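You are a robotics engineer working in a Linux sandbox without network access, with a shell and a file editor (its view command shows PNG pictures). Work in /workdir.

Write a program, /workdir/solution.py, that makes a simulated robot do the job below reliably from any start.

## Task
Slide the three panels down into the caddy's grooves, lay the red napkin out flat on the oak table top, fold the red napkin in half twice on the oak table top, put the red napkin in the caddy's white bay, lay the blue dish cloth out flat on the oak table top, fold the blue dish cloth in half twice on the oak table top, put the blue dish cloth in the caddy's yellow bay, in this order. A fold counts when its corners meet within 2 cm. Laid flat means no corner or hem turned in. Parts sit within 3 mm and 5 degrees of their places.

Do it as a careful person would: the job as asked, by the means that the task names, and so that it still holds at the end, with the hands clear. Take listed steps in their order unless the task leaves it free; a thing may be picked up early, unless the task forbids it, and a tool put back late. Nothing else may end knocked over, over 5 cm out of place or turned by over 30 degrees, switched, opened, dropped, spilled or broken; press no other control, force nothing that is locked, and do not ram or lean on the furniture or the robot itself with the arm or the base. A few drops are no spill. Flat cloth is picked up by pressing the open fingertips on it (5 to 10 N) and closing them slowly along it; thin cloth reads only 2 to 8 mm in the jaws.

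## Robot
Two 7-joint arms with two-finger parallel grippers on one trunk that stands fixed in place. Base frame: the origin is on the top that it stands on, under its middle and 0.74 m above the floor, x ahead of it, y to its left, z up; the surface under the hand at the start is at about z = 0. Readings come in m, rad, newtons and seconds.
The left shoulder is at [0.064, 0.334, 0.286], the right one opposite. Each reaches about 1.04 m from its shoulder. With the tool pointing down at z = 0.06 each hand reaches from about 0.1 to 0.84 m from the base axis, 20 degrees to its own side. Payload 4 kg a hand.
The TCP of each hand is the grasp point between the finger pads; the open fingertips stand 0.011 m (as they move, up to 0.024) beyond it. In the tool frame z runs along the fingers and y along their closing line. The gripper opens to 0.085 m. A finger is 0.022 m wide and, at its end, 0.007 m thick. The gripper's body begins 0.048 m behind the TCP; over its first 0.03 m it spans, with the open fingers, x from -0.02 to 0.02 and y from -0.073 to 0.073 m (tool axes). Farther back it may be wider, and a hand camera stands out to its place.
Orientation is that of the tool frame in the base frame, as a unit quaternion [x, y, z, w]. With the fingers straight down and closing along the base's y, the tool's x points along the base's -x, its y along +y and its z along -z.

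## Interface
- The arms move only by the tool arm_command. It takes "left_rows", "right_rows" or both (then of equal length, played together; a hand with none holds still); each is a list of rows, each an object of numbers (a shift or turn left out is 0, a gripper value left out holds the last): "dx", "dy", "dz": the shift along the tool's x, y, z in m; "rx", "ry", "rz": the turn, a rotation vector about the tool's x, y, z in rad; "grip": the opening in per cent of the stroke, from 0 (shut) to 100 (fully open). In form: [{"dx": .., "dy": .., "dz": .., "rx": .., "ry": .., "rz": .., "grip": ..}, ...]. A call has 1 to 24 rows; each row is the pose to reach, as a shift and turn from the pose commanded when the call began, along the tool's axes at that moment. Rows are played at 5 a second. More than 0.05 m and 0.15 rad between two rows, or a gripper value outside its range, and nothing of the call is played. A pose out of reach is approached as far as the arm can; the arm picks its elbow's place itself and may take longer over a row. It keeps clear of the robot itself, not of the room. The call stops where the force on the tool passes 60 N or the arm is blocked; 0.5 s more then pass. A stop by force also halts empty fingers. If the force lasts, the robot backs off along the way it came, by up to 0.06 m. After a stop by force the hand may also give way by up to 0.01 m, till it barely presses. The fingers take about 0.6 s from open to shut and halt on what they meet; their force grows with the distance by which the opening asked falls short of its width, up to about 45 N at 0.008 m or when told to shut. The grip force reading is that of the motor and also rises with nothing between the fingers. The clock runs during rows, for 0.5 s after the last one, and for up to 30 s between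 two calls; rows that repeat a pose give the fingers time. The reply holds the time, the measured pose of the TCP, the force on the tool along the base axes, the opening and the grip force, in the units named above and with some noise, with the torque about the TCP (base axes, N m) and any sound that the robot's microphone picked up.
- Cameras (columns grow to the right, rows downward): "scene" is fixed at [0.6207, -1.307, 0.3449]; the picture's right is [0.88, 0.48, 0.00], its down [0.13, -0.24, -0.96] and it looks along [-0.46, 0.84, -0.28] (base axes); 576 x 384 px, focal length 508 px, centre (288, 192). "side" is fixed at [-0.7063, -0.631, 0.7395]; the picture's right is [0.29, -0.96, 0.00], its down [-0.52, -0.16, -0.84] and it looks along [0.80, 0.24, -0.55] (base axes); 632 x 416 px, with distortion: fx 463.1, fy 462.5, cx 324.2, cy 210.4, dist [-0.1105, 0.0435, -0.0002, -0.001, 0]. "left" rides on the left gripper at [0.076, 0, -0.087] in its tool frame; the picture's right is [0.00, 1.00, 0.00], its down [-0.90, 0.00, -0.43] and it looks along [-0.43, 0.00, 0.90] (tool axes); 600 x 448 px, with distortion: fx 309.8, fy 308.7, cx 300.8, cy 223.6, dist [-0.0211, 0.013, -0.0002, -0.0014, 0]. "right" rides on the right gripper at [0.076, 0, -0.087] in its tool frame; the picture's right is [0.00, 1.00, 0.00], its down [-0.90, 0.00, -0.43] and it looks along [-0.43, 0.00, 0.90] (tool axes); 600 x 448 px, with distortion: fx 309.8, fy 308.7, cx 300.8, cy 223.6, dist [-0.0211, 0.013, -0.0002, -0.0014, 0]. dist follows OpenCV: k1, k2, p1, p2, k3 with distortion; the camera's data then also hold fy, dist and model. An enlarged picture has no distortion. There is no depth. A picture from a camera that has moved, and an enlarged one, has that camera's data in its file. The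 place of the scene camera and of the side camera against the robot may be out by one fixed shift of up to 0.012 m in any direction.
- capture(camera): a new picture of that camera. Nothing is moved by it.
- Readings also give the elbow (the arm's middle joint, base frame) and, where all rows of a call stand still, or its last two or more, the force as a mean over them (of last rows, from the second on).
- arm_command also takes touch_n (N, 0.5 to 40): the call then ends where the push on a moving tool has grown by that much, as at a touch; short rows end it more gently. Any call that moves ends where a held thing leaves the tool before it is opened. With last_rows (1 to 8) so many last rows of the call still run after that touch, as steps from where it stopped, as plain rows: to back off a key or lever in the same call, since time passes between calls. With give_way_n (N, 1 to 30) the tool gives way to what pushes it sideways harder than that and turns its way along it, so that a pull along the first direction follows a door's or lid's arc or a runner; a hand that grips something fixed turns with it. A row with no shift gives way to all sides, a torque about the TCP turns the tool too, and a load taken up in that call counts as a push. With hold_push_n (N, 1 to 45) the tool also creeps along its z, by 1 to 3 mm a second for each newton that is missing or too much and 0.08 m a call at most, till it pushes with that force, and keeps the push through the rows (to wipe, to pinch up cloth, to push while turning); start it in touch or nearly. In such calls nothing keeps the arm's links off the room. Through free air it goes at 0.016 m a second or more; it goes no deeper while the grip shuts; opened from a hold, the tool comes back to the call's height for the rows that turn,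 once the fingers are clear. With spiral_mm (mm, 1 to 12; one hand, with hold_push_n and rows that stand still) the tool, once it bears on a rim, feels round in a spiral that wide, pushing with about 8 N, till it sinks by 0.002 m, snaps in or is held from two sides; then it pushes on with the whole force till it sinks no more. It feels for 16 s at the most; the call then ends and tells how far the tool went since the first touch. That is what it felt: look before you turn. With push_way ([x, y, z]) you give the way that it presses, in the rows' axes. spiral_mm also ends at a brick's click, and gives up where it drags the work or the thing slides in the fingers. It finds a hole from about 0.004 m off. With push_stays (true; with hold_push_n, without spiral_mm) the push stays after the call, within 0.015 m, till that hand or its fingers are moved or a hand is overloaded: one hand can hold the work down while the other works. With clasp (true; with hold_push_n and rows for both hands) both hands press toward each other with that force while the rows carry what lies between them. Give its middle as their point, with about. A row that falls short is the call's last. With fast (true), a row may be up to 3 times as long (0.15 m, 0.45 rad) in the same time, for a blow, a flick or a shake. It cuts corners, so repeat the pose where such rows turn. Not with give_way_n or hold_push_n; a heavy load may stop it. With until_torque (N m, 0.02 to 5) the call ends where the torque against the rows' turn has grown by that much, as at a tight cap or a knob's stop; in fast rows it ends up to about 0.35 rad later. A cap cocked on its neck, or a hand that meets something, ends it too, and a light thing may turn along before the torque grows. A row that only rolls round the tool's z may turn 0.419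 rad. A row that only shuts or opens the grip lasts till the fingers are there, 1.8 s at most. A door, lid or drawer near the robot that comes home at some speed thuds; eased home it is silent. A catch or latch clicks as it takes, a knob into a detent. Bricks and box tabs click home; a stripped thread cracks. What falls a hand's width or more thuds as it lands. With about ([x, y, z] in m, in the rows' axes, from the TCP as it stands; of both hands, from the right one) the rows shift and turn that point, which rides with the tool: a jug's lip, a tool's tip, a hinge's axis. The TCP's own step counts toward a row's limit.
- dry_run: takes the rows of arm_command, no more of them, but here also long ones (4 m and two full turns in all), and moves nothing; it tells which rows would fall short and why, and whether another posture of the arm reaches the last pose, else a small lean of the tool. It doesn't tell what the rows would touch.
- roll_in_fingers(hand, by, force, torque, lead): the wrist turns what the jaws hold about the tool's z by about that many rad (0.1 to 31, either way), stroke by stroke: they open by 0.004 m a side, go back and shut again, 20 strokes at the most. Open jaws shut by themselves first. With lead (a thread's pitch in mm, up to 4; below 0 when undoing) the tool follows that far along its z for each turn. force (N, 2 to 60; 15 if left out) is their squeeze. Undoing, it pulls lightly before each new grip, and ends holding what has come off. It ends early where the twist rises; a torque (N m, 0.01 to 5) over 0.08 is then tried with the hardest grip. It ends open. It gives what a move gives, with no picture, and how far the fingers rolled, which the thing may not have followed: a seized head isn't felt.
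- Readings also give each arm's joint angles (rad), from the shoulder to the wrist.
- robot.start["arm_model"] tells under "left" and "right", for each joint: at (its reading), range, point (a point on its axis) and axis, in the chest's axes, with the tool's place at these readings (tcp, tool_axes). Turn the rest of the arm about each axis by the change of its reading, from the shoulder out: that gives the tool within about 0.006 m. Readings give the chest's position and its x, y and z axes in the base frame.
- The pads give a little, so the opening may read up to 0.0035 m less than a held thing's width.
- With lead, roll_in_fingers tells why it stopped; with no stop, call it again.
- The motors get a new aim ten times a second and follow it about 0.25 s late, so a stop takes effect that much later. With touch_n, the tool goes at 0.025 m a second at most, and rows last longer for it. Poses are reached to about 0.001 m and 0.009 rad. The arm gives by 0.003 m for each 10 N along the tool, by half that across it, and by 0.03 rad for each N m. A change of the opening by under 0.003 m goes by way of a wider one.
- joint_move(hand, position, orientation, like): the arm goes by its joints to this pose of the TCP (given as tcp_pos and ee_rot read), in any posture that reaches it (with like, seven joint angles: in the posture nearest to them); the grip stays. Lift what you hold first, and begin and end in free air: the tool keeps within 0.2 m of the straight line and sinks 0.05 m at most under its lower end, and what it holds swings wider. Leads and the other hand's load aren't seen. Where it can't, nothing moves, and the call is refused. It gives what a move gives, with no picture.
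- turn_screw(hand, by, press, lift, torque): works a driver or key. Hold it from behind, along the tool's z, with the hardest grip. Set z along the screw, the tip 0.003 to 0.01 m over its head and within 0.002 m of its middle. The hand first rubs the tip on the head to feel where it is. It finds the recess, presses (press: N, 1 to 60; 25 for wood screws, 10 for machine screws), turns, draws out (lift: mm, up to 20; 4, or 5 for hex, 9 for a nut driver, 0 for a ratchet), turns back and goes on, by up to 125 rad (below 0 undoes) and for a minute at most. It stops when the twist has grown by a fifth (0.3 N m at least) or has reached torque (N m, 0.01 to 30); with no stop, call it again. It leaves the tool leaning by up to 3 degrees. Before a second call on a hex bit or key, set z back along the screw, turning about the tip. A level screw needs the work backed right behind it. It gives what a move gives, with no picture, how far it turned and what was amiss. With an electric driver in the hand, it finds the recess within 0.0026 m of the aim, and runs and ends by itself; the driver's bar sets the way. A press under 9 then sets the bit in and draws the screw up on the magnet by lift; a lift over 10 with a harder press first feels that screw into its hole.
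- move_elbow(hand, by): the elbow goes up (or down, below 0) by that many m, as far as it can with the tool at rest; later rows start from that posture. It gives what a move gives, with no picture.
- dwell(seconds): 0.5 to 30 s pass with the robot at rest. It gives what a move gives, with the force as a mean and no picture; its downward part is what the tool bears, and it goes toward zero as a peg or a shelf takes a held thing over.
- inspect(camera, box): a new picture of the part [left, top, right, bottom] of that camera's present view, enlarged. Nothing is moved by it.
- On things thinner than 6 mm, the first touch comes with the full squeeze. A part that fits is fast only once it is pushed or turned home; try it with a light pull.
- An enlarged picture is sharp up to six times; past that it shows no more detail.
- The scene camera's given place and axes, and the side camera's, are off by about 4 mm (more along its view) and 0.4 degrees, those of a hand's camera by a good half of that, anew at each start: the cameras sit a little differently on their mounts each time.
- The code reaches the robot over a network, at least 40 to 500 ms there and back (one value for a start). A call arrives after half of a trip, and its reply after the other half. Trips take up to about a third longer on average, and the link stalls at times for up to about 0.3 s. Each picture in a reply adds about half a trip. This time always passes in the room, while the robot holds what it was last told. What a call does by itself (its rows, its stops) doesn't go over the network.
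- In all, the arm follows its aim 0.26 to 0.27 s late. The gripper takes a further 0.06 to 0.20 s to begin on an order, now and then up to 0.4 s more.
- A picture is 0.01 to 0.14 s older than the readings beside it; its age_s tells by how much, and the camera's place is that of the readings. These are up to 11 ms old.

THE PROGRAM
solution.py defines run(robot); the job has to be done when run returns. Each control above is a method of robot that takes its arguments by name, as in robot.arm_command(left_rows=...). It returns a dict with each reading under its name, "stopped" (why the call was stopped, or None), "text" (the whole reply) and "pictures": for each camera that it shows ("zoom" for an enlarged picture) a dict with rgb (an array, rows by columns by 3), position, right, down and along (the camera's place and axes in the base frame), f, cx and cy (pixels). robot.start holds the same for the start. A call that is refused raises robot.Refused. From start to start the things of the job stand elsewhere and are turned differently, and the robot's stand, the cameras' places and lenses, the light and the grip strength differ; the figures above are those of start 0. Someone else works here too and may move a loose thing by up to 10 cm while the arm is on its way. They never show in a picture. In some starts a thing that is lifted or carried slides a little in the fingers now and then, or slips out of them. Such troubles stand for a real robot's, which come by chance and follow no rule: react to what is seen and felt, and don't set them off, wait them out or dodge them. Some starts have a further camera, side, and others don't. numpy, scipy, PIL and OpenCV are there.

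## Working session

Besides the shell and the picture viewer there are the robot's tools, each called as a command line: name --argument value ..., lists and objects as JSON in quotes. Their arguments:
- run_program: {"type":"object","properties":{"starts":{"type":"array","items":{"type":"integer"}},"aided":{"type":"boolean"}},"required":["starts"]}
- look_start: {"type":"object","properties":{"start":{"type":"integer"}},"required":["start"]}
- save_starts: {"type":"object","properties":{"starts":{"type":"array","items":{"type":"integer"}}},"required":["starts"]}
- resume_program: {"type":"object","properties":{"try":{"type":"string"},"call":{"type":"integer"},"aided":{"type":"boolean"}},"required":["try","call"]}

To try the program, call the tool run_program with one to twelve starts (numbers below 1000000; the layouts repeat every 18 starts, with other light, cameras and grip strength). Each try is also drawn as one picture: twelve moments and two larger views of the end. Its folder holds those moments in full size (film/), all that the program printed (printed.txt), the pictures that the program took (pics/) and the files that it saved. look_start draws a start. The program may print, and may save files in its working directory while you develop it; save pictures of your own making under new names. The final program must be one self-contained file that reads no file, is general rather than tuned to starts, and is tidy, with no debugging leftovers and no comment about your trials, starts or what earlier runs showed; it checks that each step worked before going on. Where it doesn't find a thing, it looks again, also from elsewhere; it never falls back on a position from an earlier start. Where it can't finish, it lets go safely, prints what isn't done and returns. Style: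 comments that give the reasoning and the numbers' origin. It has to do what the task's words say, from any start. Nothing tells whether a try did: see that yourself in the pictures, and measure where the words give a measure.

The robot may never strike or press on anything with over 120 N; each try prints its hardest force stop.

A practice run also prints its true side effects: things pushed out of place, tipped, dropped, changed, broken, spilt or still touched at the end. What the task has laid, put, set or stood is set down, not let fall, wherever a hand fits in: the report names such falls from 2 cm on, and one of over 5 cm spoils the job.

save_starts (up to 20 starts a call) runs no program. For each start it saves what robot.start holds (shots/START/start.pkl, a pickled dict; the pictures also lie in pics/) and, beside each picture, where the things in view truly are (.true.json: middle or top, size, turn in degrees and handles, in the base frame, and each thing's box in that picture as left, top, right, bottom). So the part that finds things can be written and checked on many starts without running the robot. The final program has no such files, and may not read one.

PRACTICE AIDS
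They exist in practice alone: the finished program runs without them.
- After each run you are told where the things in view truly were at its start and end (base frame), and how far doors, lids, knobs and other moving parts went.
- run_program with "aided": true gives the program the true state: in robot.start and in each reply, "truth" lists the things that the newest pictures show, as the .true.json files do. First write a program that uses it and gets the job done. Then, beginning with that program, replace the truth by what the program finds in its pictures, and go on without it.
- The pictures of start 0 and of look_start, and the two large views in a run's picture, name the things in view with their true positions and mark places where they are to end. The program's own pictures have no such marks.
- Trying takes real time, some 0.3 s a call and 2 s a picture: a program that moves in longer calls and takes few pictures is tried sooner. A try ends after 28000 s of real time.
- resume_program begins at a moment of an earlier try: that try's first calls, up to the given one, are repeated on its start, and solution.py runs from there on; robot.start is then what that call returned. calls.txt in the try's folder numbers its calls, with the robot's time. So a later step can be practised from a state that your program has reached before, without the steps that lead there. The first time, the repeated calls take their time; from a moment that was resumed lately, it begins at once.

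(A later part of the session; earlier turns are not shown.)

run_program --starts '[60,61,62,63,64,65,66,67,68,69,70,71]'

```text
start 60: the program ran to its end; ended at 1167 s after 466 calls; force stops 0; side effects: none; picture: runs/021_start60/film.png
truly, at the start (base frame, m): linen caddy middle [0.199, -0.524, 0.02], turned -83.0 degrees; caddy panel middle [0.097, -0.75, 0.043], turned -6.0 degrees; caddy panel middle [0.092, -0.795, 0.043], turned -6.0 degrees; caddy panel middle [0.087, -0.841, 0.043], turned -6.0 degrees; red napkin middle [0.336, 0.238, 0.016]; oak table top top [0.33, -0.28, 0.0], turned 90.0 degrees; caddy's white bay top [0.102, -0.536, 0.008], turned -83.0 degrees; blue dish cloth middle [0.331, -0.828, 0.02]; caddy's yellow bay top [0.295, -0.512, 0.008], turned -83.0 degrees
truly, at the end (base frame, m): linen caddy middle [0.194, -0.524, 0.02], turned -83.0 degrees; caddy panel middle [0.0, -0.548, 0.041], turned -83.0 degrees; caddy panel middle [0.194, -0.525, 0.041], turned -83.0 degrees; caddy panel middle [0.387, -0.502, 0.041], turned -83.0 degrees; red napkin middle [0.091, -0.56, 0.014]; oak table top top [0.33, -0.28, 0.0], turned 90.0 degrees; caddy's white bay top [0.097, -0.536, 0.008], turned -83.0 degrees; blue dish cloth middle [0.283, -0.531, 0.015]; caddy's yellow bay top [0.291, -0.513, 0.008], turned -83.0 degrees
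truly, parts that move: door lever turns from 0 (shut) to 40 (open) degrees: -0 at the start, -0 to -0 on the way, -0 at the end

start 61: the program ran to its end; ended at 884 s after 344 calls; force stops 0; side effects: none; picture: runs/021_start61/film.png
truly, at the start (base frame, m): linen caddy middle [0.2, -0.545, 0.02], turned -90.0 degrees; caddy panel middle [0.069, -0.743, 0.043], turned 7.0 degrees; caddy panel middle [0.075, -0.789, 0.043], turned 7.0 degrees; caddy panel middle [0.081, -0.834, 0.043], turned 7.0 degrees; red napkin middle [0.372, 0.271, 0.013]; oak table top top [0.33, -0.28, 0.0], turned 90.0 degrees; caddy's white bay top [0.102, -0.544, 0.008], turned -90.0 degrees; blue dish cloth middle [0.347, -0.848, 0.022]; caddy's yellow bay top [0.297, -0.545, 0.008], turned -90.0 degrees
truly, at the end (base frame, m): linen caddy middle [0.2, -0.546, 0.02], turned -90.0 degrees; caddy panel middle [0.005, -0.544, 0.041], turned -90.0 degrees; caddy panel middle [0.201, -0.546, 0.041], turned -90.0 degrees; caddy panel middle [0.395, -0.547, 0.041], turned -90.0 degrees; red napkin middle [0.093, -0.572, 0.016]; oak table top top [0.33, -0.28, 0.0], turned 90.0 degrees; caddy's white bay top [0.103, -0.545, 0.008], turned -90.0 degrees; blue dish cloth middle [0.29, -0.563, 0.013]; caddy's yellow bay top [0.298, -0.546, 0.008], turned -90.0 degrees
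truly, parts that move: white praline box inner wall turns from 90 (shut) to 0 (open) degrees: 0 at the start, 0 to 0 on the way, 0 at the end; white praline box wall top turns from 90 (shut) to 0 (open) degrees: -0 at the start, -0 to -0 on the way, -0 at the end; white praline box front wall turns from 90 (shut) to 0 (open) degrees: -0 at the start, -0 to -0 on the way, -0 at the end; door lever turns from 0 (shut) to 40 (open) degrees: -0 at the start, -0 to -0 on the way, -0 at the end; white praline box right front ear turns from 90 (shut) to 0 (open) degrees: -0 at the start, -0 to -0 on the way, -0 at the end; white praline box right side turns from 90 (shut) to 0 (open) degrees: 0 at the start, 0 to 0 on the way, 0 at the end

start 62: the program ran to its end; ended at 889 s after 371 calls; force stops 0; side effects: none; picture: runs/021_start62/film.png
truly, at the start (base frame, m): linen caddy middle [0.185, -0.554, 0.02], turned -88.0 degrees; caddy panel middle [0.076, -0.759, 0.043], turned 9.0 degrees; caddy panel middle [0.083, -0.804, 0.043], turned 9.0 degrees; caddy panel middle [0.091, -0.85, 0.043], turned 9.0 degrees; red napkin middle [0.336, 0.287, 0.014]; oak table top top [0.33, -0.28, 0.0], turned 90.0 degrees; caddy's white bay top [0.088, -0.558, 0.008], turned -88.0 degrees; blue dish cloth middle [0.361, -0.831, 0.015]; caddy's yellow bay top [0.283, -0.55, 0.008], turned -88.0 degrees
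truly, at the end (base frame, m): linen caddy middle [0.19, -0.557, 0.02], turned -88.0 degrees; caddy panel middle [-0.005, -0.565, 0.041], turned -88.0 degrees; caddy panel middle [0.19, -0.557, 0.041], turned -88.0 degrees; caddy panel middle [0.386, -0.548, 0.041], turned -87.0 degrees; red napkin middle [0.089, -0.583, 0.013]; oak table top top [0.33, -0.28, 0.0], turned 90.0 degrees; caddy's white bay top [0.093, -0.561, 0.008], turned -88.0 degrees; blue dish cloth middle [0.287, -0.58, 0.017]; caddy's yellow bay top [0.288, -0.553, 0.008], turned -88.0 degrees
truly, parts that move: door lever turns from 0 (shut) to 40 (open) degrees: -0 at the start, -0 to -0 on the way, -0 at the end

start 63: the program ran to its end; ended at 731 s after 321 calls; force stops 0; side effects: linen napkin is still touched; picture: runs/021_start63/film.png
truly, at the start (base frame, m): linen caddy middle [0.173, -0.564, 0.02], turned -86.0 degrees; caddy panel middle [0.054, -0.779, 0.043], turned 1.0 degrees; caddy panel middle [0.055, -0.825, 0.043], turned 1.0 degrees; caddy panel middle [0.056, -0.871, 0.043], turned 1.0 degrees; red napkin middle [0.415, 0.24, 0.015]; oak table top top [0.33, -0.28, 0.0], turned 90.0 degrees; caddy's white bay top [0.076, -0.571, 0.008], turned -86.0 degrees; blue dish cloth middle [0.315, -0.845, 0.018]; caddy's yellow bay top [0.271, -0.558, 0.008], turned -86.0 degrees
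truly, at the end (base frame, m): linen caddy middle [0.172, -0.567, 0.02], turned -86.0 degrees; caddy panel middle [-0.022, -0.58, 0.041], turned -86.0 degrees; caddy panel middle [0.172, -0.567, 0.041], turned -86.0 degrees; caddy panel middle [0.367, -0.554, 0.041], turned -86.0 degrees; red napkin middle [0.436, -0.083, 0.002]; oak table top top [0.33, -0.28, 0.0], turned 90.0 degrees; caddy's white bay top [0.075, -0.573, 0.008], turned -86.0 degrees; blue dish cloth middle [0.315, -0.845, 0.018]; caddy's yellow bay top [0.27, -0.56, 0.008], turned -86.0 degrees; praline board middle [0.35, -0.08, -0.215], turned -90.0 degrees; white praline box inner wall middle [0.347, -0.005, -0.398], turned to 0.0 degrees (shut 90.0, open 0.0); white praline box wall top middle [0.347, -0.033, -0.398], turned to -0.0 degrees (shut 90.0, open 0.0); rack rail middle [0.308, 0.2, -0.374], turned -90.0 degrees; white praline box front wall middle [0.347, -0.062, -0.398], turned to -0.0 degrees (shut 90.0, open 0.0); rack rail middle [0.26, 0.2, -0.374], turned -90.0 degrees; white praline box right front ear middle [0.225, -0.061, -0.398], turned to -0.0 degrees (shut 90.0, open 0.0)
truly, parts that move: door lever turns from 0 (shut) to 40 (open) degrees: -0 at the start, -0 to -0 on the way, -0 at the end; white praline box inner wall turns from 90 (shut) to 0 (open) degrees: 0 at the start, 0 to 0 on the way, 0 at the end; white praline box wall top turns from 90 (shut) to 0 (open) degrees: -0 at the start, -0 to -0 on the way, -0 at the end; white praline box front wall turns from 90 (shut) to 0 (open) degrees: -0 at the start, -0 to -0 on the way, -0 at the end; white praline box right front ear turns from 90 (shut) to 0 (open) degrees: -0 at the start, -0 to -0 on the way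, -0 at the end; white praline box back wall turns from 90 (shut) to 0 (open) degrees: -0 at the start, -0 to -0 on the way, -0 at the end; white praline box right side turns from 90 (shut) to 0 (open) degrees: 0 at the start, 0 to 0 on the way, 0 at the end
red same trouble
blue same trouble

start 64: the program ran to its end; ended at 1390 s after 593 calls; force stops 0; side effects: none; picture: runs/021_start64/film.png
truly, at the start (base frame, m): linen caddy middle [0.192, -0.543, 0.02], turned -89.0 degrees; caddy panel middle [0.09, -0.777, 0.043], turned -13.0 degrees; caddy panel middle [0.08, -0.822, 0.043], turned -13.0 degrees; caddy panel middle [0.069, -0.867, 0.043], turned -13.0 degrees; red napkin middle [0.359, 0.245, 0.013]; oak table top top [0.33, -0.28, 0.0], turned 90.0 degrees; caddy's white bay top [0.095, -0.545, 0.008], turned -89.0 degrees; blue dish cloth middle [0.346, -0.815, 0.021]; caddy's yellow bay top [0.29, -0.542, 0.008], turned -89.0 degrees
truly, at the end (base frame, m): linen caddy middle [0.182, -0.549, 0.02], turned -90.0 degrees; caddy panel middle [-0.013, -0.55, 0.041], turned -90.0 degrees; caddy panel middle [0.182, -0.548, 0.041], turned -89.0 degrees; caddy panel middle [0.378, -0.547, 0.041], turned -89.0 degrees; red napkin middle [0.399, -0.09, 0.009]; oak table top top [0.33, -0.28, 0.0], turned 90.0 degrees; caddy's white bay top [0.085, -0.549, 0.008], turned -90.0 degrees; blue dish cloth middle [0.346, -0.815, 0.021]; caddy's yellow bay top [0.28, -0.548, 0.008], turned -90.0 degrees
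truly, parts that move: door lever turns from 0 (shut) to 40 (open) degrees: -0 at the start, -0 to -0 on the way, -0 at the end
red time
blue time

start 65: the program ran to its end; ended at 963 s after 383 calls; force stops 0; side effects: none; picture: runs/021_start65/film.png
truly, at the start (base frame, m): linen caddy middle [0.185, -0.557, 0.02], turned -88.0 degrees; caddy panel middle [0.09, -0.786, 0.043], turned -18.0 degrees; caddy panel middle [0.076, -0.83, 0.043], turned -18.0 degrees; caddy panel middle [0.062, -0.874, 0.043], turned -18.0 degrees; red napkin middle [0.364, 0.288, 0.015]; oak table top top [0.33, -0.28, 0.0], turned 90.0 degrees; caddy's white bay top [0.087, -0.561, 0.008], turned -88.0 degrees; blue dish cloth middle [0.39, -0.848, 0.019]; caddy's yellow bay top [0.282, -0.554, 0.008], turned -88.0 degrees
truly, at the end (base frame, m): linen caddy middle [0.189, -0.558, 0.02], turned -88.0 degrees; caddy panel middle [-0.006, -0.564, 0.041], turned -88.0 degrees; caddy panel middle [0.188, -0.557, 0.041], turned -88.0 degrees; caddy panel middle [0.384, -0.551, 0.041], turned 92.0 degrees; red napkin middle [0.079, -0.595, 0.016]; oak table top top [0.33, -0.28, 0.0], turned 90.0 degrees; caddy's white bay top [0.091, -0.561, 0.008], turned -88.0 degrees; blue dish cloth middle [0.284, -0.581, 0.017]; caddy's yellow bay top [0.286, -0.554, 0.008], turned -88.0 degrees
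truly, parts that move: door lever turns from 0 (shut) to 40 (open) degrees: -0 at the start, -0 to -0 on the way, -0 at the end; white praline box left side turns from 90 (shut) to 0 (open) degrees: 0 at the start, 0 to 0 on the way, 0 at the end; white praline box back wall turns from 90 (shut) to 0 (open) degrees: -0 at the start, -0 to -0 on the way, -0 at the end; white praline box left lid wing turns from 90 (shut) to 0 (open) degrees: 0 at the start, 0 to 0 on the way, 0 at the end; white praline box front wall turns from 90 (shut) to 0 (open) degrees: -0 at the start, -0 to -0 on the way, -0 at the end; white praline box wall top turns from 90 (shut) to 0 (open) degrees: -0 at the start, -0 to -0 on the way, -0 at the end; white praline box inner wall turns from 90 (shut) to 0 (open) degrees: 0 at the start, 0 to 0 on the way, 0 at the end; white praline box right front ear turns from 90 (shut) to 0 (open) degrees: -0 at the start, -0 to -0 on the way, -0 at the end

start 66: the program ran to its end; ended at 1271 s after 517 calls; force stops 0; side effects: none; picture: runs/021_start66/film.png
truly, at the start (base frame, m): linen caddy middle [0.197, -0.573, 0.02], turned -85.0 degrees; caddy panel middle [0.065, -0.765, 0.043], turned -4.0 degrees; caddy panel middle [0.062, -0.811, 0.043], turned -4.0 degrees; caddy panel middle [0.059, -0.856, 0.043], turned -4.0 degrees; red napkin middle [0.396, 0.182, 0.012]; oak table top top [0.33, -0.28, 0.0], turned 90.0 degrees; caddy's white bay top [0.1, -0.581, 0.008], turned -85.0 degrees; blue dish cloth middle [0.322, -0.874, 0.015]; caddy's yellow bay top [0.294, -0.565, 0.008], turned -85.0 degrees
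truly, at the end (base frame, m): linen caddy middle [0.194, -0.574, 0.02], turned -86.0 degrees; caddy panel middle [-0.001, -0.589, 0.041], turned -86.0 degrees; caddy panel middle [0.194, -0.573, 0.041], turned -86.0 degrees; caddy panel middle [0.388, -0.558, 0.041], turned -86.0 degrees; red napkin middle [0.439, 0.008, 0.008]; oak table top top [0.33, -0.28, 0.0], turned 90.0 degrees; caddy's white bay top [0.097, -0.581, 0.008], turned -86.0 degrees; blue dish cloth middle [0.322, -0.874, 0.015]; caddy's yellow bay top [0.291, -0.566, 0.008], turned -86.0 degrees
truly, parts that move: door lever turns from 0 (shut) to 40 (open) degrees: -0 at the start, -0 to -0 on the way, -0 at the end
red time
blue time

start 67: the program ran to its end; ended at 1370 s after 514 calls; force stops 0; side effects: none; picture: runs/021_start67/film.png
truly, at the start (base frame, m): linen caddy middle [0.209, -0.55, 0.02], turned -83.0 degrees; caddy panel middle [0.077, -0.779, 0.043], turned 4.0 degrees; caddy panel middle [0.08, -0.825, 0.043], turned 4.0 degrees; caddy panel middle [0.083, -0.871, 0.043], turned 4.0 degrees; red napkin middle [0.396, 0.241, 0.015]; oak table top top [0.33, -0.28, 0.0], turned 90.0 degrees; caddy's white bay top [0.112, -0.562, 0.008], turned -83.0 degrees; blue dish cloth middle [0.331, -0.828, 0.02]; caddy's yellow bay top [0.306, -0.538, 0.008], turned -83.0 degrees
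truly, at the end (base frame, m): linen caddy middle [0.211, -0.551, 0.02], turned -83.0 degrees; caddy panel middle [0.017, -0.575, 0.041], turned -83.0 degrees; caddy panel middle [0.211, -0.551, 0.041], turned -83.0 degrees; caddy panel middle [0.404, -0.527, 0.041], turned -83.0 degrees; red napkin middle [0.413, -0.013, 0.007]; oak table top top [0.33, -0.28, 0.0], turned 90.0 degrees; caddy's white bay top [0.114, -0.563, 0.008], turned -83.0 degrees; blue dish cloth middle [0.331, -0.828, 0.02]; caddy's yellow bay top [0.308, -0.539, 0.008], turned -83.0 degrees
truly, parts that move: door lever turns from 0 (shut) to 40 (open) degrees: -0 at the start, -0 to -0 on the way, -0 at the end; white praline box front wall turns from 90 (shut) to 0 (open) degrees: -0 at the start, -0 to -0 on the way, -0 at the end; white praline box wall top turns from 90 (shut) to 0 (open) degrees: -0 at the start, -0 to -0 on the way, -0 at the end; white praline box inner wall turns from 90 (shut) to 0 (open) degrees: 0 at the start, 0 to 0 on the way, 0 at the end; white praline box right front ear turns from 90 (shut) to 0 (open) degrees: -0 at the start, -0 to -0 on the way, -0 at the end; white praline box back wall turns from 90 (shut) to 0 (open) degrees: -0 at the start, -0 to -0 on the way, -0 at the end; white praline box right side turns from 90 (shut) to 0 (open) degrees: 0 at the start, 0 to 0 on the way, 0 at the end; white praline box lid turns from 90 (shut) to 0 (open) degrees: 0 at the start, 0 to 0 on the way, 0 at the end
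red time
blue time

start 68: the program ran to its end; ended at 1294 s after 481 calls; force stops 0; side effects: none; picture: runs/021_start68/film.png
truly, at the start (base frame, m): linen caddy middle [0.189, -0.55, 0.02], turned -92.0 degrees; caddy panel middle [0.103, -0.726, 0.043], turned -12.0 degrees; caddy panel middle [0.093, -0.771, 0.043], turned -12.0 degrees; caddy panel middle [0.083, -0.816, 0.043], turned -12.0 degrees; red napkin middle [0.402, 0.253, 0.015]; oak table top top [0.33, -0.28, 0.0], turned 90.0 degrees; caddy's white bay top [0.092, -0.547, 0.008], turned -92.0 degrees; blue dish cloth middle [0.316, -0.839, 0.019]; caddy's yellow bay top [0.287, -0.553, 0.008], turned -92.0 degrees
truly, at the end (base frame, m): linen caddy middle [0.178, -0.554, 0.02], turned -92.0 degrees; caddy panel middle [-0.016, -0.545, 0.041], turned -92.0 degrees; caddy panel middle [0.178, -0.554, 0.041], turned -92.0 degrees; caddy panel middle [0.373, -0.562, 0.041], turned -92.0 degrees; red napkin middle [0.073, -0.562, 0.015]; oak table top top [0.33, -0.28, 0.0], turned 90.0 degrees; caddy's white bay top [0.081, -0.549, 0.008], turned -92.0 degrees; blue dish cloth middle [0.329, -0.019, 0.008]; caddy's yellow bay top [0.276, -0.558, 0.008], turned -92.0 degrees
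truly, parts that move: door lever turns from 0 (shut) to 40 (open) degrees: -0 at the start, -0 to -0 on the way, -0 at the end
blue time

start 69: the program ran to its end; ended at 1307 s after 539 calls; force stops 0; side effects: none; picture: runs/021_start69/film.png
truly, at the start (base frame, m): linen caddy middle [0.165, -0.578, 0.02], turned -84.0 degrees; caddy panel middle [0.089, -0.768, 0.043], turned -14.0 degrees; caddy panel middle [0.078, -0.813, 0.043], turned -14.0 degrees; caddy panel middle [0.067, -0.858, 0.043], turned -14.0 degrees; red napkin middle [0.377, 0.233, 0.015]; oak table top top [0.33, -0.28, 0.0], turned 90.0 degrees; caddy's white bay top [0.068, -0.587, 0.008], turned -84.0 degrees; blue dish cloth middle [0.369, -0.843, 0.024]; caddy's yellow bay top [0.262, -0.568, 0.008], turned -84.0 degrees
truly, at the end (base frame, m): linen caddy middle [0.166, -0.579, 0.02], turned -84.0 degrees; caddy panel middle [-0.028, -0.598, 0.041], turned -84.0 degrees; caddy panel middle [0.166, -0.579, 0.041], turned -84.0 degrees; caddy panel middle [0.36, -0.56, 0.041], turned -84.0 degrees; red napkin middle [0.326, -0.015, 0.006]; oak table top top [0.33, -0.28, 0.0], turned 90.0 degrees; caddy's white bay top [0.069, -0.589, 0.008], turned -84.0 degrees; blue dish cloth middle [0.369, -0.843, 0.024]; caddy's yellow bay top [0.263, -0.569, 0.008], turned -84.0 degrees
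truly, parts that move: door lever turns from 0 (shut) to 40 (open) degrees: -0 at the start, -0 to -0 on the way, -0 at the end; white praline box left front ear turns from 90 (shut) to 0 (open) degrees: -0 at the start, -0 to -0 on the way, -0 at the end; white praline box left side turns from 90 (shut) to 0 (open) degrees: 0 at the start, 0 to 0 on the way, 0 at the end; white praline box front wall turns from 90 (shut) to 0 (open) degrees: -0 at the start, -0 to -0 on the way, -0 at the end; white praline box inner wall turns from 90 (shut) to 0 (open) degrees: 0 at the start, 0 to 0 on the way, 0 at the end; white praline box wall top turns from 90 (shut) to 0 (open) degrees: -0 at the start, -0 to -0 on the way, -0 at the end; white praline box right side turns from 90 (shut) to 0 (open) degrees: 0 at the start, 0 to 0 on the way, 0 at the end; white praline box right front ear turns from 90 (shut) to 0 (open) degrees: -0 at the start, -0 to -0 on the way, -0 at the end
red time
blue time

start 70: the program ran to its end; ended at 799 s after 319 calls; force stops 0; side effects: linen napkin is still touched; picture: runs/021_start70/film.png
truly, at the start (base frame, m): linen caddy middle [0.244, -0.529, 0.02], turned 94.0 degrees; caddy panel middle [0.063, -0.76, 0.043], turned -5.0 degrees; caddy panel middle [0.059, -0.806, 0.043], turned -5.0 degrees; caddy panel middle [0.054, -0.851, 0.043], turned -5.0 degrees; red napkin middle [0.365, 0.313, 0.015]; oak table top top [0.33, -0.28, 0.0], turned 90.0 degrees; caddy's white bay top [0.341, -0.522, 0.008], turned 94.0 degrees; blue dish cloth middle [0.331, -0.828, 0.02]; caddy's yellow bay top [0.146, -0.535, 0.008], turned 94.0 degrees
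truly, at the end (base frame, m): linen caddy middle [0.245, -0.531, 0.02], turned 94.0 degrees; caddy panel middle [0.05, -0.544, 0.041], turned -86.0 degrees; caddy panel middle [0.245, -0.532, 0.041], turned -86.0 degrees; caddy panel middle [0.44, -0.519, 0.041], turned -86.0 degrees; red napkin middle [0.422, 0.203, 0.105]; oak table top top [0.33, -0.28, 0.0], turned 90.0 degrees; caddy's white bay top [0.342, -0.525, 0.008], turned 94.0 degrees; blue dish cloth middle [0.402, -0.087, 0.009]; caddy's yellow bay top [0.148, -0.538, 0.008], turned 94.0 degrees
truly, parts that move: white praline box front wall turns from 90 (shut) to 0 (open) degrees: -0 at the start, -0 to -0 on the way, -0 at the end; white praline box wall top turns from 90 (shut) to 0 (open) degrees: -0 at the start, -0 to -0 on the way, -0 at the end; white praline box inner wall turns from 90 (shut) to 0 (open) degrees: 0 at the start, 0 to 0 on the way, 0 at the end; white praline box right front ear turns from 90 (shut) to 0 (open) degrees: -0 at the start, -0 to -0 on the way, -0 at the end; white praline box back wall turns from 90 (shut) to 0 (open) degrees: -0 at the start, -0 to -0 on the way, -0 at the end; white praline box right side turns from 90 (shut) to 0 (open) degrees: 0 at the start, 0 to 0 on the way, 0 at the end; door lever turns from 0 (shut) to 40 (open) degrees: -0 at the start, -0 to -0 on the way, -0 at the end; white praline box right back ear turns from 90 (shut) to 0 (open) degrees: 0 at the start, 0 to 0 on the way, 0 at the end
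red same trouble
blue time

start 71: the program ran to its end; ended at 866 s after 347 calls; force stops 0; side effects: none; picture: runs/021_start71/film.png
truly, at the start (base frame, m): linen caddy middle [0.203, -0.545, 0.02], turned 104.0 degrees; caddy panel middle [0.078, -0.748, 0.043], turned 7.0 degrees; caddy panel middle [0.084, -0.793, 0.043], turned 7.0 degrees; caddy panel middle [0.09, -0.839, 0.043], turned 7.0 degrees; red napkin middle [0.287, 0.281, 0.014]; oak table top top [0.33, -0.28, 0.0], turned 90.0 degrees; caddy's white bay top [0.298, -0.521, 0.008], turned 104.0 degrees; blue dish cloth middle [0.331, -0.828, 0.02]; caddy's yellow bay top [0.109, -0.569, 0.008], turned 104.0 degrees
truly, at the end (base frame, m): linen caddy middle [0.2, -0.548, 0.02], turned 104.0 degrees; caddy panel middle [0.011, -0.595, 0.041], turned -76.0 degrees; caddy panel middle [0.2, -0.547, 0.041], turned -76.0 degrees; caddy panel middle [0.389, -0.5, 0.041], turned -76.0 degrees; red napkin middle [0.293, -0.542, 0.015]; oak table top top [0.33, -0.28, 0.0], turned 90.0 degrees; caddy's white bay top [0.294, -0.524, 0.008], turned 104.0 degrees; blue dish cloth middle [0.099, -0.596, 0.016]; caddy's yellow bay top [0.105, -0.571, 0.008], turned 104.0 degrees
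truly, parts that move: door lever turns from 0 (shut) to 40 (open) degrees: -0 at the start, -0 to -0 on the way, -0 at the end; white praline box wall top turns from 90 (shut) to 0 (open) degrees: -0 at the start, -0 to -0 on the way, -0 at the end; white praline box inner wall turns from 90 (shut) to 0 (open) degrees: 0 at the start, 0 to 0 on the way, 0 at the end; white praline box front wall turns from 90 (shut) to 0 (open) degrees: -0 at the start, -0 to -0 on the way, -0 at the end; white praline box right front ear turns from 90 (shut) to 0 (open) degrees: -0 at the start, -0 to -0 on the way, -0 at the end; white praline box right side turns from 90 (shut) to 0 (open) degrees: 0 at the start, 0 to 0 on the way, 0 at the end; white praline box lid flap turns from 90 (shut) to 0 (open) degrees: 0 at the start, 0 to 0 on the way, 0 at the end
```

```bash
cd /workdir; ls; ls src dev; wc -l src/*.py
```

```text
dev
pics
runs
shots
solution.py
src
start0
dev:
base0.py
build.py
cl.sh
cloth0.py
e_cloth_020.py
e_cloth_old.py
exp1.py
exp10.py
exp11.py
exp12.py
exp13.py
exp14.py
exp15.py
exp16.py
exp2.py
exp3.py
exp4.py
exp5.py
exp6.py
exp7.py
exp8.py
exp9.py
grid.py
hooks.py
lib.py
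mock.py
mock2.py
pl.sh
pre.txt
seq.py
sheet.py
t1.py
t10.py
t11.py
t12.py
t13.py
t14.py
t15.py
t16.py
t17.py
t18.py
t19.py
t2.py
t20.py
t21.py
t22.py
t23.py
t24.py
t3.py
t4.py
t5.py
t6.py
t7.py
t8.py
t9.py
v

src:
a_core.py
b_see.py
c_caddy.py
d_panels.py
e_cloth.py
  383 src/a_core.py
  196 src/b_see.py
  223 src/c_caddy.py
  357 src/d_panels.py
  497 src/e_cloth.py
 1656 total
```

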